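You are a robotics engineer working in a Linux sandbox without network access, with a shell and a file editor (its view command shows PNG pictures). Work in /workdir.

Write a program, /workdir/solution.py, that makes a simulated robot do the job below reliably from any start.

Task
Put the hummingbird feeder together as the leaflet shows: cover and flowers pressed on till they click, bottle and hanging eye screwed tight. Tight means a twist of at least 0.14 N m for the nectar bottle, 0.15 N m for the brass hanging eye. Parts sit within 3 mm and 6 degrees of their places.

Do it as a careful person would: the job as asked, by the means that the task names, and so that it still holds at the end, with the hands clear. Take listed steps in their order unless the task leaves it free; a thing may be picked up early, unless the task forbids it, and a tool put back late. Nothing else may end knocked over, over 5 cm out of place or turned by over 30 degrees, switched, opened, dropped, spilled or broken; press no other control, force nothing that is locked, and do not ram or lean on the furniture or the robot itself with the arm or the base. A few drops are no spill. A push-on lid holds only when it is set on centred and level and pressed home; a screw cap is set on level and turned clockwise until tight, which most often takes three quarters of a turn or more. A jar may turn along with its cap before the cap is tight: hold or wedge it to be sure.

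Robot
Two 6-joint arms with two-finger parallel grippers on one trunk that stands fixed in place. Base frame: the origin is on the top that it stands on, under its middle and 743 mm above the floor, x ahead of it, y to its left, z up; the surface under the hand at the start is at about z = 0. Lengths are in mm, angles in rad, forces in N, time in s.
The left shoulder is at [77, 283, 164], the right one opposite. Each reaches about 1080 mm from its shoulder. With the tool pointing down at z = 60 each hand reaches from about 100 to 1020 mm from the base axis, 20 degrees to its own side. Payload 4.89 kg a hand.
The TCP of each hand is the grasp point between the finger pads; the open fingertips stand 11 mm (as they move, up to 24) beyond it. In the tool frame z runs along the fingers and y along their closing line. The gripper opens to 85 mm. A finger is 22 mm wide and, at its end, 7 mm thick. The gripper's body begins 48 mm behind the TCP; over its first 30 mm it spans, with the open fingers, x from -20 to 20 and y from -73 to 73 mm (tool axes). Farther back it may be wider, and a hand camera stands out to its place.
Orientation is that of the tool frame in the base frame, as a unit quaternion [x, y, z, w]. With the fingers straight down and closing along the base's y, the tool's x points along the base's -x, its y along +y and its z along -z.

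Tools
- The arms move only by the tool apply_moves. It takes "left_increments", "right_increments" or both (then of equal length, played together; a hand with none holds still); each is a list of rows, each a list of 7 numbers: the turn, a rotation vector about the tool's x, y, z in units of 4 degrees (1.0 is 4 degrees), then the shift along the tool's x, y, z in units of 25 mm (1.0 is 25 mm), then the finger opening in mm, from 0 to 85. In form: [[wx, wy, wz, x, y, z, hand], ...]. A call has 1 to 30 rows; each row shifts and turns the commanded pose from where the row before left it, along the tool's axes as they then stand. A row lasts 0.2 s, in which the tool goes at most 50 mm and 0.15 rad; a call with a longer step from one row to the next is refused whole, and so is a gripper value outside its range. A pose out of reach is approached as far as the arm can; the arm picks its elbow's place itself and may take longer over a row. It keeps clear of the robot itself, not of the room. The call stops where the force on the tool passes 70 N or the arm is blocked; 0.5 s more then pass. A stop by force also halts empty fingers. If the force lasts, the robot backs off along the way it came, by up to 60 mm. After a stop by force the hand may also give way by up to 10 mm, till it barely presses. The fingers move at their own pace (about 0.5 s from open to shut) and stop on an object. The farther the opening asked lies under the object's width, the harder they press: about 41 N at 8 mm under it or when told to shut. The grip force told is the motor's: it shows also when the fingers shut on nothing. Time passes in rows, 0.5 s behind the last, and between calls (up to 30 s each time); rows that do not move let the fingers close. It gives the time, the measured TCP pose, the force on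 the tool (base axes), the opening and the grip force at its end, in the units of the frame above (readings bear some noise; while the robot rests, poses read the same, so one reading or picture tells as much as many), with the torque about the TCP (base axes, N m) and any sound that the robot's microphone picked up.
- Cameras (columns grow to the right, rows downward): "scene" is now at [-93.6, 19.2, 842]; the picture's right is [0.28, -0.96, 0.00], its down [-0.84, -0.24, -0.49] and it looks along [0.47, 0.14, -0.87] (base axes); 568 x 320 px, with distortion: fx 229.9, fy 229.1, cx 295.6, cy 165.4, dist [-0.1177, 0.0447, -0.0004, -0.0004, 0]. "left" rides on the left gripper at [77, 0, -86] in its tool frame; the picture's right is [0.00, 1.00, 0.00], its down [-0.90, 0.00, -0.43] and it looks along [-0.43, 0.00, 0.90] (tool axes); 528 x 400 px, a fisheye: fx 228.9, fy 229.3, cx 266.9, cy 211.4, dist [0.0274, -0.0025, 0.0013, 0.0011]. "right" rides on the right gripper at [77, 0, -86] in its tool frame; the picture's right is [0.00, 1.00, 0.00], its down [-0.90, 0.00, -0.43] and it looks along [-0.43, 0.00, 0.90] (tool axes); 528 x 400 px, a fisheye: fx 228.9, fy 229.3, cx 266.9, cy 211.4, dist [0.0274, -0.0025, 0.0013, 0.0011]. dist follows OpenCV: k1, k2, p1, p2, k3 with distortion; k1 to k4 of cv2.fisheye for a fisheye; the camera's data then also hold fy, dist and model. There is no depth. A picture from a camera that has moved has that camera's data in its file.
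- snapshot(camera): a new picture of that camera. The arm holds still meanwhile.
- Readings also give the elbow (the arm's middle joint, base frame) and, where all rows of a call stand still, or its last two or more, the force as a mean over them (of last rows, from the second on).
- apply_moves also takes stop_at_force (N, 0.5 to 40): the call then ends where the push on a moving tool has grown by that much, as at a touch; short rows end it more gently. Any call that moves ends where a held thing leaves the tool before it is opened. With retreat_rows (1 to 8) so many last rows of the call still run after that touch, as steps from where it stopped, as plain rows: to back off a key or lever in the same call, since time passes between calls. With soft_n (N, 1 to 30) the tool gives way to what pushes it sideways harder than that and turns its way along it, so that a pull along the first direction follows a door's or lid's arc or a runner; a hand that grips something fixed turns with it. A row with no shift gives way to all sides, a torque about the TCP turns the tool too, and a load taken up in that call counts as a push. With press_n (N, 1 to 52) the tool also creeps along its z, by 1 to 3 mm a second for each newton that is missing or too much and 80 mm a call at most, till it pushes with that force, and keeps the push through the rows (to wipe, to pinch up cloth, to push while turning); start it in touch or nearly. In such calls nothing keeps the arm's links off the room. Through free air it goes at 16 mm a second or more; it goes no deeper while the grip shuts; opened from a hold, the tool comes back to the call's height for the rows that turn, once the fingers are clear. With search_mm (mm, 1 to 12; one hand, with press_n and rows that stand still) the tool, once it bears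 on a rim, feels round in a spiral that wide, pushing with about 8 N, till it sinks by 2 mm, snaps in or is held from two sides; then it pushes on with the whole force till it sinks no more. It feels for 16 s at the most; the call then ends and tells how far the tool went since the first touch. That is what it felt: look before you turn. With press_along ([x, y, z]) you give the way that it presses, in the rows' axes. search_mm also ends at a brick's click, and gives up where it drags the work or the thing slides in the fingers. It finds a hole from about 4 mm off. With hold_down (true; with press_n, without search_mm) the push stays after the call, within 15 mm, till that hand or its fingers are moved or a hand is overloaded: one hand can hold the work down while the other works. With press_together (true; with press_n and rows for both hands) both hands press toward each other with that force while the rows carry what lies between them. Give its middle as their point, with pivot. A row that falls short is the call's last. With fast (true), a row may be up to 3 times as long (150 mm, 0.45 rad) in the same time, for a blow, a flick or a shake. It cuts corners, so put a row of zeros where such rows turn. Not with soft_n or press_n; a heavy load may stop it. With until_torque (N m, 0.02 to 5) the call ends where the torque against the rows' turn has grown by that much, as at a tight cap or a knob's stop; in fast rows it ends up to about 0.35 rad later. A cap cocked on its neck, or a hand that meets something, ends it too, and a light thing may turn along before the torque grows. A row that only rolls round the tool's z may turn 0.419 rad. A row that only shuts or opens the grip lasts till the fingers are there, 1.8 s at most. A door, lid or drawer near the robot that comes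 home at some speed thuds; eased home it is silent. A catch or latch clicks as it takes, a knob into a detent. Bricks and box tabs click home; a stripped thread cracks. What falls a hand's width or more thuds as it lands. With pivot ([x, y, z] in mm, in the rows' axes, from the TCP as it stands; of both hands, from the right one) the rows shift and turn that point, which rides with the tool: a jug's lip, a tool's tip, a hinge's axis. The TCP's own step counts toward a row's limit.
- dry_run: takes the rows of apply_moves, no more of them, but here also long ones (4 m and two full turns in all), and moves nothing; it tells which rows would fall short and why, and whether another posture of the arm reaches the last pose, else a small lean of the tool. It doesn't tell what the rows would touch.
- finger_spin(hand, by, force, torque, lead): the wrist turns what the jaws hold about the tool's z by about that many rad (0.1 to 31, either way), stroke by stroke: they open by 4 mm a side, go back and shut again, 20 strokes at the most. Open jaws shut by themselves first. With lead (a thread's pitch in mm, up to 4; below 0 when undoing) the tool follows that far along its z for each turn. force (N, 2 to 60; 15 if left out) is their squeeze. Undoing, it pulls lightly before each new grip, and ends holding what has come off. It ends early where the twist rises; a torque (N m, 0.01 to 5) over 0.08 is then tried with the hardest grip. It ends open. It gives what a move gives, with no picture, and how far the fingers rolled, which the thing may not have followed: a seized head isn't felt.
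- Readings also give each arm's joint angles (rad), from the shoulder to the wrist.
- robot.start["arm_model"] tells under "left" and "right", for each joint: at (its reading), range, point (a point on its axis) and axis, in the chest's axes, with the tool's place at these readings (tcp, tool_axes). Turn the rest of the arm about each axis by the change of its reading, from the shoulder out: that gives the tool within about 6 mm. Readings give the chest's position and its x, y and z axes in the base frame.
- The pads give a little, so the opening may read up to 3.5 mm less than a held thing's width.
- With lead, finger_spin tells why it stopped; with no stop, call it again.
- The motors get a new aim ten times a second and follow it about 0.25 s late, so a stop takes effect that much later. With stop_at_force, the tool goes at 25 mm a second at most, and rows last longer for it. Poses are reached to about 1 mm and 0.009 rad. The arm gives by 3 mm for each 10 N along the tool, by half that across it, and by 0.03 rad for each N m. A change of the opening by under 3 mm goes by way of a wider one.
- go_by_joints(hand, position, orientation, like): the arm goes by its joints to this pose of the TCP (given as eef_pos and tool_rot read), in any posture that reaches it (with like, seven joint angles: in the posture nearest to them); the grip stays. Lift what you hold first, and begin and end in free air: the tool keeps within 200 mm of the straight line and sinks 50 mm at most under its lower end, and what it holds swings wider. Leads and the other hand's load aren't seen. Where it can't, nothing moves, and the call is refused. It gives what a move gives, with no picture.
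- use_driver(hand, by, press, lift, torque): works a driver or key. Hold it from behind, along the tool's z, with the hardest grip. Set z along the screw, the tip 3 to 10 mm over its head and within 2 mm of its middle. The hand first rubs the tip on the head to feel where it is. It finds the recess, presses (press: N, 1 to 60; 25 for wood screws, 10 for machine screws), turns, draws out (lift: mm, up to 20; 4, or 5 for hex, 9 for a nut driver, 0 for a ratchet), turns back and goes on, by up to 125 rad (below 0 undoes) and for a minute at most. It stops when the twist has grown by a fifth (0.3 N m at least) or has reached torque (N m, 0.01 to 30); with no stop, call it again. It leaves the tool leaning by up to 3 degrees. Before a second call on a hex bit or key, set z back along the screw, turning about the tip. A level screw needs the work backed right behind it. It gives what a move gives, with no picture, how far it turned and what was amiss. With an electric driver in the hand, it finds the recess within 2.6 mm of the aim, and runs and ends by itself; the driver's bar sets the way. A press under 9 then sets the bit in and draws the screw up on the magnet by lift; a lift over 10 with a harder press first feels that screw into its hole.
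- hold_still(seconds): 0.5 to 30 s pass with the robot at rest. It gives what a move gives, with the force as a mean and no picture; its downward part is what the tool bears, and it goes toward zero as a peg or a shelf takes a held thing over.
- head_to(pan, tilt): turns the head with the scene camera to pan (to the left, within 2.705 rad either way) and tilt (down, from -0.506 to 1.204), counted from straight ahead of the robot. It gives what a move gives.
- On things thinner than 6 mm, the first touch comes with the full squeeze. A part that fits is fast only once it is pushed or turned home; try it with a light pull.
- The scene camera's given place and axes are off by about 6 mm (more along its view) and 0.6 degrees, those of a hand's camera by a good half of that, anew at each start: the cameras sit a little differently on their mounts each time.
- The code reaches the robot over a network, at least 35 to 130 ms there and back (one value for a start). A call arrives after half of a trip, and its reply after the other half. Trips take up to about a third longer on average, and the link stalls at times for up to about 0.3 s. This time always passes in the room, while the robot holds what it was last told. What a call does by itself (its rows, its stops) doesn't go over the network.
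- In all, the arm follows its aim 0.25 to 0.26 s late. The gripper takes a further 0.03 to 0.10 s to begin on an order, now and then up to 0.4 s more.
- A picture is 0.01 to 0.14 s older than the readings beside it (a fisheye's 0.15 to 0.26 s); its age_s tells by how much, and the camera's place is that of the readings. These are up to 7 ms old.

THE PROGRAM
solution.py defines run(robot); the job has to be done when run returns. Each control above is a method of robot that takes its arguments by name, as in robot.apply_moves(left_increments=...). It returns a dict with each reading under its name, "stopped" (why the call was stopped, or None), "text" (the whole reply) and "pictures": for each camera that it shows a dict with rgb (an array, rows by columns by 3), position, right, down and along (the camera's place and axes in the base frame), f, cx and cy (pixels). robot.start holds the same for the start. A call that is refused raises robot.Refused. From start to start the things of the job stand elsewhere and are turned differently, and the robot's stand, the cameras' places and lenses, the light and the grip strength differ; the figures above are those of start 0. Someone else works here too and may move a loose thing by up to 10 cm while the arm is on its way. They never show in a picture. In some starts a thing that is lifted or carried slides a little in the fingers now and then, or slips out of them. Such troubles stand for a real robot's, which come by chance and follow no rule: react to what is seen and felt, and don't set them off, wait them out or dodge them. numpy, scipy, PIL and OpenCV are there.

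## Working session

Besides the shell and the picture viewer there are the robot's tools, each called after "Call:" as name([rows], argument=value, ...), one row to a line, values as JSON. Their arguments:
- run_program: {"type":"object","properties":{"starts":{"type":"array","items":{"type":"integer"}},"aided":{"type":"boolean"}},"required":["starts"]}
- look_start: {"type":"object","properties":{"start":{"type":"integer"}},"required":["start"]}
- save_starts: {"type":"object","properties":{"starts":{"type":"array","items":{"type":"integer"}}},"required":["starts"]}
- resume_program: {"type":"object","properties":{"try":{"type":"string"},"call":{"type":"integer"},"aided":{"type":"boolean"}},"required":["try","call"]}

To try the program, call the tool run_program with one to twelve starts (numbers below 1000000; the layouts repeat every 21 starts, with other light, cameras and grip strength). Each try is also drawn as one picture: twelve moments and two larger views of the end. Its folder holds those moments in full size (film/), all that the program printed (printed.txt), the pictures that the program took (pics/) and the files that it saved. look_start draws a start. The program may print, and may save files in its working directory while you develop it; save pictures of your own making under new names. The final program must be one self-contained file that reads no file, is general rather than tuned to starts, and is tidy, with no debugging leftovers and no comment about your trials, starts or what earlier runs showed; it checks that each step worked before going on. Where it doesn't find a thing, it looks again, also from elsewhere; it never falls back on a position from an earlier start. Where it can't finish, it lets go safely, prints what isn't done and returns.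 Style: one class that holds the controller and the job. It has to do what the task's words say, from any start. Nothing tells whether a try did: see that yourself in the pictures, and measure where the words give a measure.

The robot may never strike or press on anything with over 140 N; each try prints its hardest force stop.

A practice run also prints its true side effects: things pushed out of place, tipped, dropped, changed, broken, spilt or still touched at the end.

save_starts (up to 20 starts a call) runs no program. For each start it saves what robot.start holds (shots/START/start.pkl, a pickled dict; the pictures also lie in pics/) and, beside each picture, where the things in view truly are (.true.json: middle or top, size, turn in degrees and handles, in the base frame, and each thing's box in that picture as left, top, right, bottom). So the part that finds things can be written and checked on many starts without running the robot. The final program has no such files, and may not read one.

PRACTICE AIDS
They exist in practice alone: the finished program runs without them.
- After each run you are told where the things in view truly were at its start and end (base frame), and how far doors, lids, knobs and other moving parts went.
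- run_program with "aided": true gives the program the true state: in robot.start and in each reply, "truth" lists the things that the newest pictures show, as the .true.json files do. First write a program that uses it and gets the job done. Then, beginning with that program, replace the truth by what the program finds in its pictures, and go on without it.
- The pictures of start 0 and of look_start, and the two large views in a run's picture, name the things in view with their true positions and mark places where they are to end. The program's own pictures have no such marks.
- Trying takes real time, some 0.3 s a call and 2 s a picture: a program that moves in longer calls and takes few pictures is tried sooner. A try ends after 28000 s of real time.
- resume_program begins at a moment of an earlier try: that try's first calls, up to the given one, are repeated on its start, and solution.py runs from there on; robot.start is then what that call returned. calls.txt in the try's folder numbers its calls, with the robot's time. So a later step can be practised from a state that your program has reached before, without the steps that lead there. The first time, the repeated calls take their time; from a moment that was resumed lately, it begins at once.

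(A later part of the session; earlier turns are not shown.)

```bash
cd /workdir; cat lib.py; cat e15.py; cat tab.py; cat col.py | head -40; cat show.py; cat pr.sh
```

```text
import numpy as np, cv2, pickle, json, time
from scipy.spatial.transform import Rotation as Rot
U_ROT=np.radians(4.0); U_MM=25.0
def unit(v):
    v=np.asarray(v,float); return v/np.linalg.norm(v)
def rz(a): return Rot.from_rotvec([0,0,a]).as_matrix()
DOWN=np.diag([-1.,1,-1])
def down(yaw=0,pitch=0):
    # yaw: direction in which the camera looks; pitch: fingers lean that way
    return rz(yaw)@Rot.from_rotvec([0,-pitch,0]).as_matrix()@DOWN
class Base:
    def __init__(s,robot):
        s.r=robot; s.last=robot.start
        s.grip={h:min(85.,s.last[h+'_opening']) for h in('left','right')}
        s.n=0
    def pose(s,h):
        return np.array(s.last[h+'_eef_pos'],float),Rot.from_quat(s.last[h+'_tool_rot']).as_matrix()
    def rows(s,p0,R0,p1,R1,g,mm=45.,rad=0.14):
        w=Rot.from_matrix(R0.T@R1).as_rotvec()
        n=int(max(1,np.ceil(np.linalg.norm(p1-p0)/mm),np.ceil(np.linalg.norm(w)/rad)))
        out=[];R=R0
        for i in range(n):
            d=R.T@(p1-p0)/n
            out.append([*(w/n/U_ROT),*(d/U_MM),g]); R=R@Rot.from_rotvec(w/n).as_matrix()
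        return [[float(x) for x in r] for r in out]
    def play(s,h,rows,**kw):
        for i in range(0,len(rows),30):
            s.last=s.r.apply_moves(**{h+'_increments':rows[i:i+30]},**kw)
            if s.last['stopped']: break
        return s.last
    def go(s,h,p,R=None,g=None,mm=45.,rad=0.14,**kw):
        p0,R0=s.pose(h)
        if R is None:R=R0
        if g is not None:s.grip[h]=g
        p=np.array(p,float)
        r=s.play(h,s.rows(p0,R0,p,R,s.grip[h],mm,rad),**kw)
        p1,R1=s.pose(h)
        print('go',h,np.round(p,1),'err',np.round(p1-p,1),np.round(Rot.from_matrix(R1@R.T).as_rotvec(),4),'F',r[h+'_wrist_force'],r[h+'_ft_torque'],'open',r[h+'_opening'],r[h+'_grip_force'],'t',r['t'])
        return r
    def snap(s,c,name=None):
        r=s.r.snapshot(camera=c)
        p=r['pictures'][c]
        s.n+=1
        pickle.dump({'pic':p,'last':{k:v for k,v in s.last.items() if k!='pictures'},'truth':r.get('truth')},open(f'{s.n:02d}_{name or c}.pkl','wb'))
        return p
CAM_P=np.array([77.,0,-86]); CAM_A=unit([-0.4305,0,0.9026])
def view_pose(target,dist,yaw,elev):
    # elev: angle of the line of sight from straight down
    R=down(yaw,elev-0.445)
    c=np.array(target,float)-dist*(R@CAM_A)
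    return c-R@CAM_P,R
class B2(Base):
    def fine(s,h,p,R=None,tol=0.4,n=4):
        p=np.array(p,float)
        if R is None:R=s.pose(h)[1]
        for i in range(n+1):
            p0,R0=s.pose(h)
            if i and np.linalg.norm(p-p0)<tol:break
            s.play(h,s.rows(p0,R0,p,R,s.grip[h]))
        print('fine',h,np.round(p,1),i,np.round(s.pose(h)[0]-p,1))
    def hand(s,h,g):
        s.grip[h]=g
        s.play(h,[[0,0,0,0,0,0,float(g)]]);s.rep(h,'hand')
    def rep(s,h,tag=''):
        r=s.last
        extra=[l for l in r['text'].split('\n') if not l.startswith(('left_','right_','chest','head pan','t:','left joints','right joints'))]
        print(tag,h,'t',r['t'],r[h+'_eef_pos'],r[h+'_tool_rot'],'F',r[h+'_wrist_force'],r[h+'_ft_torque'],'open',r[h+'_opening'],r[h+'_grip_force'],[e[:260] for e in extra])
    def truth(s,name=''):
        r=s.r.snapshot(camera='scene')
        print('TRUTH',[(t['name'].split()[-1],t['centre'],t['yaw'],t['tilt'],t['foot_top_z']) for t in r['truth'] if name in t['name']])
    def view(s,h,name,t,d,yaw,el):
        p,R=view_pose(t,d,yaw,el); s.go(h,p,R); s.last=s.r.hold_still(seconds=0.5); s.snap(h,name)
class B3(B2):
    def __init__(s,robot):
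        super().__init__(robot); s.aim={};s.P={}
        for h in('left','right'): s.reset(h)
    def real(s,h): return Base.pose(s,h)
    def reset(s,h):
        s.aim[h]=s.real(h); s.P[h]=np.diag([.3]*3+[9e-6]*3)
    def pose(s,h): return s.aim[h]
    def play(s,h,rows,**kw):
        for i in range(0,len(rows),30):
            part=rows[i:i+30]
            s.last=s.r.apply_moves(**{h+'_increments':part},**kw)
            p,R=s.aim[h];p0=p
            for r in part:
                p=p+R@np.array(r[3:6])*25; R=R@Rot.from_rotvec(np.array(r[:3])*U_ROT).as_matrix()
            d=p-p0;F=np.eye(6);F[:3,3:]=-np.cross(np.eye(3),d).T*-1*-1
            F[:3,3:]=np.array([[0,d[2],-d[1]],[-d[2],0,d[0]],[d[1],-d[0],0]])
            P=F@s.P[h]@F.T+np.diag([.002+(.001*np.linalg.norm(d))**2]*3+[1e-7]*3)
            z=R[:,2]
            if s.last['stopped']:
                if np.linalg.norm(d)>0: P[:3,:3]+=np.outer(d,d)*100
                P[3:,3:]+=np.outer(z,z)*100*any(r[2] for r in part)
            if 'press_n' in kw: P[:3,:3]+=np.outer(z,z)*1e4+np.eye(3)*('search_mm' in kw)*100
            q,Q=s.real(h)
            y=np.r_[q-p,Rot.from_matrix(Q@R.T).as_rotvec()]
            K=P@np.linalg.inv(P+np.diag([.3]*3+[6e-6]*3));x=K@y
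            s.y=y
            s.aim[h]=(p+x[:3],Rot.from_rotvec(x[3:]).as_matrix()@R);s.P[h]=P-K@P
            if s.last['stopped']: break
        return s.last
    def go(s,h,p,R=None,g=None,mm=45.,rad=0.14,**kw):
        p0,R0=s.pose(h)
        if R is None:R=R0
        if g is not None:s.grip[h]=g
        p=np.array(p,float)
        r=s.play(h,s.rows(p0,R0,p,R,s.grip[h],mm,rad),**kw)
        p1,R1=s.real(h)
        print('go',h,np.round(p,1),'err',np.round(p1-p,1),np.round(Rot.from_matrix(R1@R.T).as_rotvec(),4))
        return r
    def where(s,name):
        r=s.r.snapshot(camera='scene')
        return [t for t in r['truth'] if name in t['name']][0]
class B4(B2):
    def go(s,h,p,R=None,g=None,mm=45.,rad=0.14,**kw):
        p0,R0=s.pose(h)
        if R is None:R=R0
        if g is not None:s.grip[h]=g
        return s.play(h,s.rows(p0,R0,np.array(p,float),R,s.grip[h],mm,rad),**kw)
    def where(s,name):
        r=s.r.snapshot(camera='scene')
        return [t for t in r['truth'] if name in t['name']][0]
    def tr(s,*names):
        r=s.r.snapshot(camera='scene')
        print('   T',[(t['name'].split()[-1],t['centre'],t['yaw'],t['tilt'],t['foot_top_z']) for n in names for t in r['truth'] if n in t['name']])
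    def rep(s,h,tag=''):
        r=s.last
        extra=[l[:140] for l in r['text'].split('\n') if not l.startswith(('left_','right_','chest','head pan','t:','left joints','right joints'))]
        print(tag,r[h+'_eef_pos'],'j',r[h+'_joint angles'][6],'F',r[h+'_wrist_force'],r[h+'_ft_torque'],'o',r[h+'_opening'],r[h+'_grip_force'],extra)
    def tap(s,h,xy,R,z0,zin,offs,name):
        for off in offs:
            s.fine(h,[*(xy+np.array(off)),z0],R,n=2)
            s.play(h,[[0,0,0,0,0,0.04,s.grip[h]]]*int(z0-zin+4),stop_at_force=2.5); s.rep(h,'touch');s.tr(name)
            if s.pose(h)[0][2]<zin+2:return True
            s.go(h,s.pose(h)[0]+[0,0,3])
SG={'left':-1,'right':1}
OFFS=[(0,0),(1.2,0),(-1.2,0),(0,1.2),(0,-1.2),(1.5,1.5),(-1.5,1.5),(1.5,-1.5),(-1.5,-1.5)]
def screw(b,h,name,wide,want):
    for stroke in range(5):
        while SG[h]*b.last[h+'_joint angles'][6]<2.1:
            b.play(h,[[0,0,2.0,0,0,0,0]]*5,press_n=4,until_torque=0.08)
            if name!='bottle':b.rep(h,'turn');b.tr(name,'dish')
            if b.last['stopped']:break
        if b.last['stopped']:
            for i in range(12):
                b.play(h,[[0,0,.5,0,0,0,0]]*2+[[0,0,0,0,0,0,0]]*4,press_n=5);b.rep(h,'tight');b.tr(name,'cover','dish')
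                if b.last[h+'_ft_torque'][2]>want:break
            b.hand(h,wide);b.tr(name,'cover','dish');return
        b.hand(h,wide);n=int((SG[h]*b.last[h+'_joint angles'][6]+2.8)/np.radians(20))
        if name=='eye':n=9
        b.play(h,[[0,0,-5,0,0,0,wide]]*n);b.hand(h,0)
def run(robot):
    b=B4(robot);h='right'
    b.go('left',[380,450,300],down(0))
    B=[524,-2];C=np.array(b.where('cover')['centre'][:2]);print(C)
    b.go(h,[400,-50,300],down(1.5));b.go(h,[*B,280],down(3.1),g=50)
    for k in range(3):
        B=b.where('bottle')['centre'][:2]
        b.go(h,[*B,215],g=50); b.fine(h,[*B,160],down(3.1),n=1);b.fine(h,[*B,156],down(3.1),n=3); b.hand(h,0)
        b.go(h,[*B,175],mm=10);b.rep(h,'lift');b.go(h,[*B,230],mm=20);b.rep(h,'lift')
        if b.last[h+'_opening']>20:break
    b.go(h,[*C,230],down(3.7),mm=25); b.go(h,[*C,220],down(3.7))
    b.tap(h,C,down(3.7),209,197,OFFS,'bottle')
    screw(b,h,'bottle',36,0.2)
    b.go(h,b.pose(h)[0]+[0,0,90]);b.go(h,[400,-150,320])
    b.go(h,[400,-150,320],down(0.5));b.view(h,'bottle',[*C,170],200,1.2,1.2)
    h='left'
    for name,p,z,g,z0,zin in [('roof',[276,480],54,50,266,250),('cup',[151,200],40,70,269,258)]:
        C=np.array(b.where('bottle')['centre'][:2])
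        b.go(h,[*p,300],down(0),g=g);b.go(h,[*p,100]);b.fine(h,[*p,z+8],down(0),n=1);b.fine(h,[*p,z],down(0));b.hand(h,0);b.rep(h,'got')
        b.go(h,[*p,300]);b.go(h,[*C,300],down(0));b.fine(h,[*C,285],down(0));b.snap(h,name+'_held');b.snap('right',name+'_side');b.tr(name,'bottle')
        b.tap(h,C,down(0),z0,zin,OFFS,name);b.snap('right',name+'_in')
        b.play(h,[[0,0,0,0,0,0.06,0]]*30,stop_at_force=3);b.rep(h,'down');b.tr(name,'bottle')
        b.hand(h,g);b.go(h,[*C,300]);b.tr(name,'bottle','cover','dish');b.snap('right',name+'_on');b.snap(h,name+'_on')
    p=[452,306];name='eye';C=np.array(b.where('bottle')['centre'][:2]);R=down(np.radians(78))
    b.go(h,[*p,300],R,g=40);b.go(h,[*p,100]);b.fine(h,[*p,50],R,n=1);b.fine(h,[*p,42],R);b.hand(h,0);b.rep(h,'got')
    b.go(h,[*p,300]);R=down(2.0);b.go(h,[*C,300],R);b.fine(h,[*C,280],R);b.snap(h,name+'_held');b.snap('right',name+'_side');b.tr(name,'bottle')
    b.tap(h,C,R,272,263.5,OFFS,name);b.snap('right',name+'_in')
    screw(b,h,'eye',40,0.2)
    b.go(h,[*C,330]);b.snap('right',name+'_on');b.snap(h,name+'_on')
import json,pickle,glob
for s in range(0,24):
    try: st=pickle.load(open(f'shots/{s}/start.pkl','rb'))
    except: continue
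    th={}
    for c in ['scene','left','right']:
        for t in json.load(open(f'shots/{s}/pics/000_{c}.true.json'))['things']:
            th[(t['name'],tuple(t['centre']))]=t
    print('==',s,st['left_eef_pos'],st['right_eef_pos'],st['head pan, tilt'], st['scene']['position'] if 'scene' in st else '')
    print('; '.join(f"{k[0].split()[-1]} {[int(x) for x in t['centre']]} s{[int(x) for x in t['size']]} y{int(t['yaw'])} t{t['tilt']}" for k,t in sorted(th.items())))
exec(open('/workdir/dev.py').read())
def balance(v):
    X,Y=np.meshgrid(np.arange(120,520,8.),np.arange(-250,600,8.))
    P=np.stack([X,Y,0*X],-1);uv=project(v,P);c=sample(v['rgb'],uv)[sample(v['free'],uv)>.99]
    c=c[c.min(1)>40];l=np.log(c);ch=l-l.mean(1,keepdims=True)
    c=c[np.linalg.norm(ch,axis=1)<.35]
    return np.median(c,0)
D={};W=[]
for s in range(40):
    vs,th=start_views(s)
    for v in vs:
        w=balance(v);W.append(w);im=v['rgb']/w
        for t in th:
            if t['kind']=='leaflet' or t['tilt']:continue
            for col in {c for c,_ in solids(t['kind'])}:
                c=apply(t['pose'],[0,0,10]);
                if (unit(c-v['pose'][:3,3])@v['pose'][:3,2])<.5:continue
                if not v['hand'] and t['kind'] in('eye',):continue
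                m=silhouette(v,t['kind'],t['pose'],col)
                if t['kind']=='bottle' and col=='pink':m&=1-silhouette(v,'bottle',t['pose'],'copper')
                m=cv2.erode(m,np.ones((3,3),np.uint8))*v['free']>0
                p=im[m]
                if len(p):D.setdefault(t['kind']+':'+col,[]).append(p[np.random.choice(len(p),min(len(p),60),False)])
        if v['hand']:
            X,Y=np.meshgrid(np.arange(120,520,40.),np.arange(-250,600,40.));P=np.stack([X,Y,0*X],-1);uv=project(v,P)
            D.setdefault('table',[]).append(sample(im,uv)[sample(v['free'],uv)>.99])
W=np.array(W);print('white',np.percentile(W.mean(1),[0,10,50,90,100]),np.percentile(W[:,0]/W[:,2],[0,10,50,90,100]),np.percentile(W[:,1]/W[:,[0,2]].mean(1),[0,10,50,90,100]))
ims=[]
for k in sorted(D):
    p=np.vstack(D[k]).astype(np.float32);hsv=cv2.cvtColor(p[None],cv2.COLOR_RGB2HSV)[0];h=(hsv[:,0]+60)%360-60
    I=np.full((330,470,3),255,np.uint8)
    for x in range(-60,300,10):cv2.line(I,(int((x+60)*2),0),(int((x+60)*2),330),(225,225,225) if x%30 else (150,150,150),1)
    for y in range(0,11):cv2.line(I,(0,y*30+15),(470,y*30+15),(225,225,225) if y%5 else (150,150,150),1)
    for hh,ss,c in zip(h,hsv[:,1],p):cv2.circle(I,(int((hh+60)*2),int(315-ss*300)),1,tuple(int(x) for x in np.clip(c[::-1]*150,0,255)),-1)
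    cv2.putText(I,k,(250,30),0,.7,(0,0,0),2);ims.append(I)
    print(k,len(p),'V',np.percentile(hsv[:,2],[5,25,50,75,95]))
grid(ims,4)
import sys,pickle,cv2,numpy as np
# show.py out cols scale crop(x0,y0,x1,y1|all) pkls
out=sys.argv[1];cols=int(sys.argv[2]);sc=float(sys.argv[3]);crop=sys.argv[4]
ims=[]
for f in sys.argv[5:]:
    i=cv2.imread(f) if f.endswith('png') else pickle.load(open(f,'rb'))['pic']['rgb'][:,:,::-1].copy()
    if crop!='all':
        x0,y0,x1,y1=map(int,crop.split(','));i=i[y0:y1,x0:x1]
    i=cv2.resize(i,None,fx=sc,fy=sc,interpolation=cv2.INTER_CUBIC if sc>1 else cv2.INTER_AREA)
    cv2.putText(i,f.split('/')[-1],(3,14),0,0.5,(0,255,255),1);ims.append(i)
h=max(i.shape[0] for i in ims);w=max(i.shape[1] for i in ims)
rows=(len(ims)+cols-1)//cols
M=np.zeros((h*rows,w*cols,3),np.uint8)
for k,i in enumerate(ims):
    r,c=divmod(k,cols);M[r*h:r*h+i.shape[0],c*w:c*w+i.shape[1]]=i
cv2.imwrite(out,M)
#!/bin/bash
# compact print of a run
d=$(ls -d /workdir/runs/${1}* | head -1)
sed 's/\] \[[-0-9., ]*\] F/] F/; s/the force on the tool changed by as much as was asked.*//; s/\.0\([],]\)/\1/g' $d/printed.txt | cut -c1-${2:-220}
```

```bash
cd /workdir; python3 tab.py; ls runs; ls runs/005_start0 runs/007_start0 runs/009_start4 runs/014_start0 runs/019_start0| head -150
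```

```text
== 0 [591.5, 351.0, 316.0] [551.0, -105.6, 252.2] [0.281, 1.054] 
cup [151, 200, 14] s[48, 48, 28] y-59 t0; eye [452, 306, 23] s[31, 22, 45] y78 t0; roof [276, 480, 18] s[142, 142, 35] y-10 t0; block [305, -115, 10] s[180, 120, 20] y-90 t0; cover [296, 287, 14] s[131, 131, 27] y-81 t0; flower [166, 84, 10] s[28, 27, 21] y171 t0; flower [172, 0, 10] s[28, 27, 21] y2 t0; flower [211, -217, 10] s[28, 27, 21] y135 t0; flower [379, -200, 10] s[28, 27, 21] y-152 t0; leaflet [613, 370, 133] s[420, 193, 265] y-98 t0; bottle [524, -2, 96] s[53, 53, 192] y149 t0; dish [300, 100, 15] s[181, 180, 30] y-178 t0
== 1 [498.2, 621.3, 309.5] [560.7, -22.0, 331.4] [0.201, 0.984] 
cup [212, 277, 14] s[48, 48, 28] y3 t0; eye [447, 461, 23] s[31, 22, 45] y96 t0; roof [308, 609, 18] s[142, 142, 35] y80 t0; block [297, -69, 10] s[180, 120, 20] y-82 t0; cover [305, 410, 14] s[131, 131, 27] y-47 t0; flower [186, -133, 10] s[28, 27, 21] y70 t0; flower [376, -5, 12] s[28, 27, 21] y78 t86; flower [382, 113, 10] s[28, 27, 21] y125 t0; flower [445, 243, 10] s[28, 27, 21] y-92 t0; leaflet [633, 449, 133] s[420, 193, 265] y-108 t0; bottle [459, -40, 96] s[53, 53, 192] y5 t0; dish [217, 139, 15] s[181, 180, 30] y179 t0
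== 2 [401.2, 451.2, 334.6] [474.7, -11.1, 288.4] [0.257, 1.047] 
cup [190, 421, 14] s[48, 48, 28] y-55 t0; eye [444, 291, 23] s[31, 22, 45] y80 t0; roof [367, 554, 18] s[142, 142, 35] y-164 t0; block [305, -65, 10] s[180, 120, 20] y-90 t0; cover [305, 340, 14] s[131, 131, 27] y-90 t0; flower [195, -129, 10] s[28, 27, 21] y12 t0; flower [200, 157, 10] s[28, 27, 21] y-130 t0; flower [267, -180, 10] s[28, 27, 21] y-69 t0; flower [402, -126, 10] s[28, 27, 21] y47 t0; leaflet [629, 366, 133] s[420, 193, 265] y-105 t0; bottle [497, -6, 96] s[53, 53, 192] y-38 t0; dish [359, 152, 15] s[181, 180, 30] y-81 t0
== 3 [530.5, 476.5, 308.2] [557.8, -60.9, 312.4] [0.246, 1.138] 
cup [247, 348, 14] s[48, 48, 28] y-88 t0; eye [389, 242, 23] s[31, 22, 45] y-149 t0; roof [299, 527, 18] s[142, 142, 35] y-56 t0; block [308, -186, 10] s[180, 120, 20] y-113 t0; cover [136, 231, 14] s[131, 131, 27] y-84 t0; flower [148, -35, 10] s[28, 27, 21] y-62 t0; flower [152, 106, 10] s[28, 27, 21] y-40 t0; flower [176, 45, 10] s[28, 27, 21] y141 t0; flower [372, 163, 10] s[28, 27, 21] y178 t0; leaflet [611, 308, 133] s[420, 193, 265] y-97 t0; bottle [221, -193, 96] s[53, 53, 192] y52 t0; dish [330, 32, 15] s[181, 180, 30] y3 t0
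== 4 [541.2, 148.3, 279.0] [525.4, -334.8, 328.6] [0.422, 1.194] 
cup [317, 315, 14] s[48, 48, 28] y-141 t0; eye [310, 205, 23] s[31, 22, 45] y-93 t0; roof [211, 450, 18] s[142, 142, 35] y171 t0; cover [159, 260, 14] s[131, 131, 27] y-102 t0; flower [78, -208, 10] s[28, 27, 21] y-102 t0; flower [95, -50, 10] s[28, 27, 21] y-170 t0; flower [98, -183, 10] s[28, 27, 21] y-146 t180; flower [124, -293, 10] s[28, 27, 21] y-153 t0; leaflet [504, 352, 133] s[420, 193, 265] y-86 t0; bottle [410, -139, 96] s[53, 53, 192] y-172 t0; dish [238, 35, 15] s[181, 180, 30] y-87 t0
== 5 [244.8, 748.2, 342.2] [547.7, -120.1, 254.7] [0.508, 1.103] 
cup [200, 427, 14] s[48, 48, 28] y-177 t0; eye [149, 345, 23] s[31, 22, 45] y-86 t0; roof [367, 587, 18] s[142, 142, 35] y-83 t0; block [305, -65, 10] s[180, 120, 20] y-90 t0; cover [363, 381, 14] s[131, 131, 27] y28 t0; flower [187, -75, 10] s[28, 27, 21] y-118 t0; flower [226, -149, 10] s[28, 27, 21] y-147 t0; flower [338, -182, 10] s[28, 27, 21] y-173 t0; flower [411, -116, 10] s[28, 27, 21] y7 t0; bottle [330, -65, 102] s[53, 53, 192] y-90 t0; dish [267, 157, 15] s[181, 180, 30] y-70 t0
== 6 [443.5, 512.1, 299.2] [474.6, 18.4, 308.0] [0.398, 1.086] 
cup [274, 286, 14] s[48, 48, 28] y-104 t0; eye [191, 183, 23] s[31, 22, 45] y-167 t0; roof [206, 526, 18] s[142, 142, 35] y104 t0; block [305, -115, 10] s[180, 120, 20] y-90 t0; cover [437, 369, 14] s[131, 131, 27] y-166 t0; flower [202, -103, 10] s[28, 27, 21] y71 t0; flower [209, 241, 10] s[28, 27, 21] y-107 t0; flower [399, -138, 10] s[28, 27, 21] y84 t0; flower [419, -78, 10] s[28, 27, 21] y133 t0; leaflet [669, 291, 133] s[420, 193, 265] y-81 t0; bottle [156, 108, 96] s[53, 53, 192] y-128 t0; dish [364, 110, 15] s[181, 180, 30] y-78 t0
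== 7 [519.5, 322.1, 319.0] [591.8, -165.7, 320.7] [0.435, 1.112] 
cup [109, 294, 14] s[48, 48, 28] y174 t0; eye [351, 499, 23] s[31, 22, 45] y60 t0; roof [287, 653, 18] s[142, 142, 35] y-161 t0; block [305, -65, 10] s[180, 120, 20] y-90 t0; cover [327, 356, 14] s[131, 131, 27] y-4 t0; flower [287, -183, 10] s[28, 27, 21] y178 t0; flower [380, -156, 9] s[28, 27, 21] y31 t51; flower [389, -67, 12] s[28, 27, 21] y56 t86; flower [425, 9, 10] s[28, 27, 21] y-106 t0; leaflet [564, 377, 133] s[420, 193, 265] y-77 t0; bottle [186, -37, 96] s[53, 53, 192] y-21 t0; dish [306, 135, 15] s[181, 180, 30] y-90 t0
== 8 [536.8, 162.6, 307.6] [601.8, -298.8, 291.9] [0.288, 1.126] 
cup [104, 223, 14] s[48, 48, 28] y-161 t0; eye [211, 280, 23] s[31, 22, 45] y-90 t0; roof [285, 527, 18] s[142, 142, 35] y143 t0; block [305, -165, 10] s[180, 120, 20] y-90 t0; cover [387, 240, 14] s[131, 131, 27] y-158 t0; flower [162, -204, 10] s[28, 27, 21] y-109 t0; flower [164, -50, 10] s[28, 27, 21] y-133 t0; flower [175, -127, 10] s[28, 27, 21] y43 t0; flower [388, -133, 10] s[28, 27, 21] y-156 t0; leaflet [634, 316, 133] s[420, 193, 265] y-86 t0; bottle [420, -218, 96] s[53, 53, 192] y71 t0; dish [318, 42, 15] s[181, 180, 30] y-85 t0
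== 9 [537.5, 374.9, 272.3] [556.0, -74.2, 261.7] [0.518, 1.162] 
cup [183, 326, 14] s[48, 48, 28] y-9 t0; eye [181, 211, 23] s[31, 22, 45] y10 t0; roof [282, 643, 18] s[142, 142, 35] y-118 t0; block [305, -65, 10] s[180, 120, 20] y-90 t0; cover [378, 377, 14] s[131, 131, 27] y21 t0; flower [197, 101, 10] s[28, 27, 21] y136 t0; flower [343, -187, 9] s[28, 27, 21] y136 t51; flower [402, -63, 10] s[28, 27, 21] y172 t0; flower [456, 205, 10] s[28, 27, 21] y180 t0; leaflet [625, 382, 133] s[420, 193, 265] y-93 t0; bottle [122, -124, 96] s[53, 53, 192] y-145 t0; dish [325, 149, 15] s[181, 180, 30] y-90 t0
== 10 [523.8, 503.0, 297.4] [559.4, -40.5, 272.6] [0.253, 1.133] 
cup [93, 264, 14] s[48, 48, 28] y38 t0; eye [387, 339, 23] s[31, 22, 45] y-180 t0; roof [342, 637, 18] s[142, 142, 35] y-108 t0; block [333, -104, 10] s[180, 120, 20] y-101 t0; cover [244, 430, 14] s[131, 131, 27] y-172 t0; flower [195, 95, 10] s[28, 27, 21] y39 t0; flower [200, -57, 10] s[28, 27, 21] y-150 t0; flower [203, 28, 10] s[28, 27, 21] y-101 t0; flower [452, 48, 10] s[28, 27, 21] y-74 t0; leaflet [603, 437, 133] s[420, 193, 265] y-89 t0; bottle [363, -217, 96] s[53, 53, 192] y151 t0; dish [334, 184, 15] s[181, 180, 30] y-88 t0
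== 11 [599.6, 486.0, 346.9] [548.3, -119.0, 344.5] [0.326, 1.087] 
cup [170, 373, 14] s[48, 48, 28] y123 t0; eye [103, 226, 23] s[31, 22, 45] y138 t0; roof [380, 577, 18] s[142, 142, 35] y56 t0; block [417, -127, 10] s[180, 120, 20] y-110 t0; cover [345, 317, 14] s[131, 131, 27] y-101 t0; flower [172, -50, 10] s[28, 27, 21] y-90 t0; flower [222, -172, 10] s[28, 27, 21] y166 t0; flower [352, -91, 10] s[28, 27, 21] y14 t0; flower [448, 66, 10] s[28, 27, 21] y65 t0; leaflet [629, 403, 133] s[420, 193, 265] y-97 t0; bottle [500, -128, 96] s[53, 53, 192] y-80 t0; dish [280, 91, 15] s[181, 180, 30] y-90 t0
== 12 [438.3, 448.1, 248.9] [474.5, -14.2, 288.6] [0.723, 1.166] 
cup [431, 563, 14] s[48, 48, 28] y116 t0; eye [509, 181, 23] s[31, 22, 45] y84 t0; roof [259, 588, 18] s[142, 142, 35] y156 t0; block [305, -65, 10] s[180, 120, 20] y-90 t0; cover [301, 333, 14] s[131, 131, 27] y-103 t0; flower [204, -93, 10] s[28, 27, 21] y168 t0; flower [204, -31, 10] s[28, 27, 21] y92 t0; flower [293, -192, 10] s[28, 27, 21] y-113 t0; flower [425, -60, 10] s[28, 27, 21] y-158 t0; leaflet [642, 438, 133] s[420, 193, 265] y-84 t0; bottle [373, 87, 96] s[53, 53, 192] y-164 t0; dish [225, 140, 15] s[181, 180, 30] y-6 t0
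== 13 [265.3, 737.1, 303.3] [553.3, -92.9, 310.1] [0.44, 1.052] 
cup [176, 377, 14] s[48, 48, 28] y50 t0; eye [323, 497, 23] s[31, 22, 45] y111 t0; roof [352, 649, 18] s[142, 142, 35] y-150 t0; block [305, -65, 10] s[180, 120, 20] y-90 t0; cover [337, 372, 14] s[131, 131, 27] y115 t0; flower [175, 109, 10] s[28, 27, 21] y-22 t0; flower [213, -198, 10] s[28, 27, 21] y163 t0; flower [271, -208, 10] s[28, 27, 21] y60 t0; flower [409, -119, 10] s[28, 27, 21] y150 t0; bottle [165, -52, 96] s[53, 53, 192] y-22 t0; dish [331, 151, 15] s[181, 180, 30] y-98 t0
== 14 [501.6, 599.6, 301.3] [386.0, 44.0, 347.9] [-0.284, 1.201] 
cup [96, -238, 14] s[48, 48, 28] y167 t0; eye [117, 21, 23] s[31, 22, 45] y53 t0; roof [-108, -119, 18] s[142, 142, 35] y-65 t0; block [396, 262, 10] s[180, 120, 20] y45 t0; cover [153, -80, 14] s[131, 131, 27] y-43 t0; flower [182, 250, 10] s[28, 27, 21] y-121 t0; flower [321, 361, 10] s[28, 27, 21] y-142 t0; flower [332, 4, 10] s[28, 27, 21] y106 t0; flower [493, 334, 10] s[28, 27, 21] y-127 t0; bottle [463, 81, 96] s[53, 53, 192] y166 t0; dish [253, 121, 15] s[181, 180, 30] y44 t0
== 15 [529.4, 328.5, 274.9] [652.1, -237.8, 277.5] [-0.29, 1.159] 
cup [233, -179, 14] s[48, 48, 28] y33 t0; eye [107, -11, 23] s[31, 22, 45] y148 t0; roof [-163, -289, 18] s[142, 142, 35] y141 t0; block [407, 189, 10] s[180, 120, 20] y44 t0; cover [78, -121, 14] s[131, 131, 27] y45 t0; flower [298, 274, 10] s[28, 27, 21] y75 t0; flower [318, 206, 10] s[28, 27, 21] y98 t0; flower [361, 252, 10] s[28, 27, 21] y118 t0; flower [525, 138, 10] s[28, 27, 21] y15 t0; bottle [422, -68, 96] s[53, 53, 192] y32 t0; dish [260, 30, 15] s[181, 180, 30] y142 t0
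== 16 [454.1, 388.4, 301.4] [474.7, -3.1, 341.1] [0.328, 1.098] 
cup [473, 290, 14] s[48, 48, 28] y101 t0; eye [126, 260, 23] s[31, 22, 45] y-140 t0; roof [242, 495, 18] s[142, 142, 35] y87 t0; block [335, -59, 10] s[180, 120, 20] y-96 t0; cover [305, 340, 14] s[131, 131, 27] y-90 t0; flower [170, -74, 10] s[28, 27, 21] y26 t0; flower [258, -159, 12] s[28, 27, 21] y134 t86; flower [434, 110, 10] s[28, 27, 21] y-39 t0; flower [434, 163, 10] s[28, 27, 21] y140 t0; leaflet [657, 361, 133] s[420, 193, 265] y-86 t0; bottle [456, -64, 96] s[53, 53, 192] y101 t0; dish [271, 154, 15] s[181, 180, 30] y94 t0
== 17 [563.5, 388.3, 310.2] [612.1, -124.9, 282.8] [0.684, 1.138] 
cup [122, 187, 14] s[48, 48, 28] y113 t0; eye [329, 480, 23] s[31, 22, 45] y-139 t0; roof [210, 519, 18] s[142, 142, 35] y4 t0; block [305, -65, 10] s[180, 120, 20] y-90 t0; cover [305, 341, 14] s[131, 131, 27] y84 t0; flower [202, -183, 10] s[28, 27, 21] y-62 t0; flower [205, -63, 10] s[28, 27, 21] y-54 t0; flower [323, -192, 10] s[28, 27, 21] y43 t0; flower [420, -23, 10] s[28, 27, 21] y-159 t0; leaflet [587, 459, 133] s[420, 193, 265] y-96 t0; bottle [454, 169, 96] s[53, 53, 192] y53 t0; dish [302, 158, 15] s[181, 180, 30] y87 t0
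== 18 [618.6, 426.4, 309.3] [553.3, -92.3, 314.7] [-0.471, 1.197] 
cup [292, -239, 14] s[48, 48, 28] y-138 t0; eye [97, 138, 23] s[31, 22, 45] y-139 t0; roof [-82, -186, 18] s[142, 142, 35] y-23 t0; block [396, 204, 10] s[180, 120, 20] y46 t0; cover [95, -106, 14] s[131, 131, 27] y43 t0; flower [273, 235, 10] s[28, 27, 21] y158 t0; flower [385, 304, 10] s[28, 27, 21] y35 t0; flower [400, 65, 10] s[28, 27, 21] y-73 t0; flower [503, 103, 10] s[28, 27, 21] y-86 t0; bottle [584, 211, 96] s[53, 53, 192] y-131 t0; dish [239, 29, 15] s[181, 180, 30] y41 t0
== 19 [603.1, 526.5, 254.0] [561.3, -2.2, 313.7] [0.658, 1.105] 
cup [160, 346, 14] s[48, 48, 28] y-108 t0; eye [444, 446, 23] s[31, 22, 45] y-30 t0; roof [266, 649, 18] s[142, 142, 35] y-145 t0; block [305, -65, 10] s[180, 120, 20] y-90 t0; cover [302, 395, 14] s[131, 131, 27] y100 t0; flower [191, 145, 10] s[28, 27, 21] y-157 t0; flower [253, -214, 10] s[28, 27, 21] y-2 t0; flower [403, 22, 10] s[28, 27, 21] y-81 t0; flower [406, -102, 10] s[28, 27, 21] y111 t0; leaflet [663, 373, 133] s[420, 193, 265] y-95 t0; bottle [159, -49, 96] s[53, 53, 192] y163 t0; dish [317, 170, 15] s[181, 180, 30] y-89 t0
== 20 [464.4, 451.0, 260.5] [558.0, -58.6, 323.9] [0.325, 1.11] 
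cup [389, 306, 14] s[48, 48, 28] y-155 t0; eye [483, 305, 23] s[31, 22, 45] y-36 t0; roof [279, 582, 18] s[142, 142, 35] y-77 t0; block [305, -65, 10] s[180, 120, 20] y-90 t0; cover [113, 261, 14] s[131, 131, 27] y87 t0; flower [164, -46, 10] s[28, 27, 21] y-107 t0; flower [173, 96, 10] s[28, 27, 21] y-49 t0; flower [426, -56, 10] s[28, 27, 21] y-13 t0; flower [457, 171, 10] s[28, 27, 21] y23 t0; leaflet [631, 373, 133] s[420, 193, 265] y-89 t0; bottle [182, -161, 96] s[53, 53, 192] y108 t0; dish [318, 149, 15] s[181, 180, 30] y-100 t0
== 21 [532.7, 315.4, 254.2] [545.5, -131.7, 333.9] [0.403, 1.108] 
cup [151, 200, 14] s[48, 48, 28] y-59 t0; eye [452, 306, 23] s[31, 22, 45] y78 t0; roof [276, 480, 18] s[142, 142, 35] y-10 t0; block [305, -115, 10] s[180, 120, 20] y-90 t0; cover [296, 288, 14] s[131, 131, 27] y-81 t0; flower [166, 84, 10] s[28, 27, 21] y171 t0; flower [172, 0, 10] s[28, 27, 21] y2 t0; flower [211, -217, 10] s[28, 27, 21] y135 t0; flower [379, -200, 10] s[28, 27, 21] y-152 t0; leaflet [613, 370, 133] s[420, 193, 265] y-98 t0; bottle [524, -1, 96] s[53, 53, 192] y149 t0; dish [300, 100, 15] s[181, 180, 30] y-178 t0
== 22 [337.9, 762.6, 273.3] [560.6, -9.3, 247.3] [0.552, 1.038] 
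cup [212, 277, 14] s[48, 48, 28] y3 t0; eye [447, 461, 23] s[31, 22, 45] y96 t0; roof [308, 609, 18] s[142, 142, 35] y80 t0; block [297, -69, 10] s[180, 120, 20] y-82 t0; cover [306, 410, 14] s[131, 131, 27] y-47 t0; flower [186, -133, 10] s[28, 27, 21] y70 t0; flower [376, -5, 12] s[28, 27, 21] y78 t86; flower [382, 113, 10] s[28, 27, 21] y125 t0; flower [445, 243, 10] s[28, 27, 21] y-92 t0; bottle [459, -40, 96] s[53, 53, 192] y5 t0; dish [218, 139, 15] s[181, 180, 30] y179 t0
== 23 [486.2, 448.5, 272.1] [474.6, -2.0, 337.1] [0.447, 1.093] 
cup [190, 421, 14] s[48, 48, 28] y-55 t0; eye [444, 291, 23] s[31, 22, 45] y80 t0; roof [367, 554, 18] s[142, 142, 35] y-164 t0; block [305, -65, 10] s[180, 120, 20] y-90 t0; cover [305, 340, 14] s[131, 131, 27] y-90 t0; flower [195, -129, 10] s[28, 27, 21] y12 t0; flower [200, 157, 10] s[28, 27, 21] y-130 t0; flower [267, -180, 10] s[28, 27, 21] y-69 t0; flower [402, -126, 10] s[28, 27, 21] y47 t0; leaflet [629, 366, 133] s[420, 193, 265] y-105 t0; bottle [497, -6, 96] s[53, 53, 192] y-38 t0; dish [359, 152, 15] s[181, 180, 30] y-81 t0
002_start1
004_start0
005_start0
006_start0
007_start0
008_start0
009_start4
009_start7
010_start0
011_start0
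012_start15
013_start0
014_start0
015_start0
016_start0
017_start0
018_start0
019_start0
runs/005_start0:
01_cover.pkl
02_cover.pkl
03_cover.pkl
04_eye.pkl
05_eye.pkl
06_roof.pkl
07_roof.pkl
08_cup.pkl
09_cup.pkl
10_dish.pkl
11_dish.pkl
12_flower.pkl
13_flower.pkl
14_flower.pkl
15_block.pkl
16_block.pkl
17_bottle.pkl
18_bottle.pkl
calls.txt
film
film.png
pics
printed.txt
solution.py

runs/007_start0:
01_none.pkl
02_cover_open.pkl
03_cover_held.pkl
04_cover_side.pkl
05_cover_under.pkl
06_roof_open.pkl
07_roof_held.pkl
08_roof_side.pkl
09_roof_under.pkl
10_eye_open.pkl
11_eye_held.pkl
12_eye_side.pkl
13_eye_under.pkl
14_none.pkl
15_flower_open.pkl
16_flower_held.pkl
17_flower_side.pkl
18_flower_under.pkl
calls.txt
film
film.png
pics
printed.txt
solution.py

runs/009_start4:
01_ud.pkl
02_ud.pkl
03_cup.pkl
04_cup.pkl
05_hand.pkl
06_hand.pkl
calls.txt
film
film.png
pics
printed.txt
solution.py

runs/014_start0:
01_over.pkl
02_open.pkl
03_held.pkl
04_held.pkl
05_side.pkl
06_touch.pkl
07_tight.pkl
calls.txt
film
film.png
pics
printed.txt
solution.py

runs/019_start0:
01_bottle.pkl
02_roof_held.pkl
03_roof_side.pkl
04_roof_in.pkl
05_roof_on.pkl
06_roof_on.pkl
07_cup_held.pkl
08_cup_side.pkl
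09_cup_in.pkl
10_cup_on.pkl
11_cup_on.pkl
12_eye_held.pkl
13_eye_side.pkl
14_eye_in.pkl
15_eye_on.pkl
16_eye_on.pkl
calls.txt
film
film.png
pics
printed.txt
solution.py
```

```bash
cd /workdir; python3 show.py v/a.png 4 0.9 all runs/005_start0/{01,02,04,05,06,07,08,09,10,11,12,13,14,15,17,18}_*.pkl; python3 show.py v/b.png 4 0.9 all runs/019_start0/*.pkl
```

```text
(no output)
```

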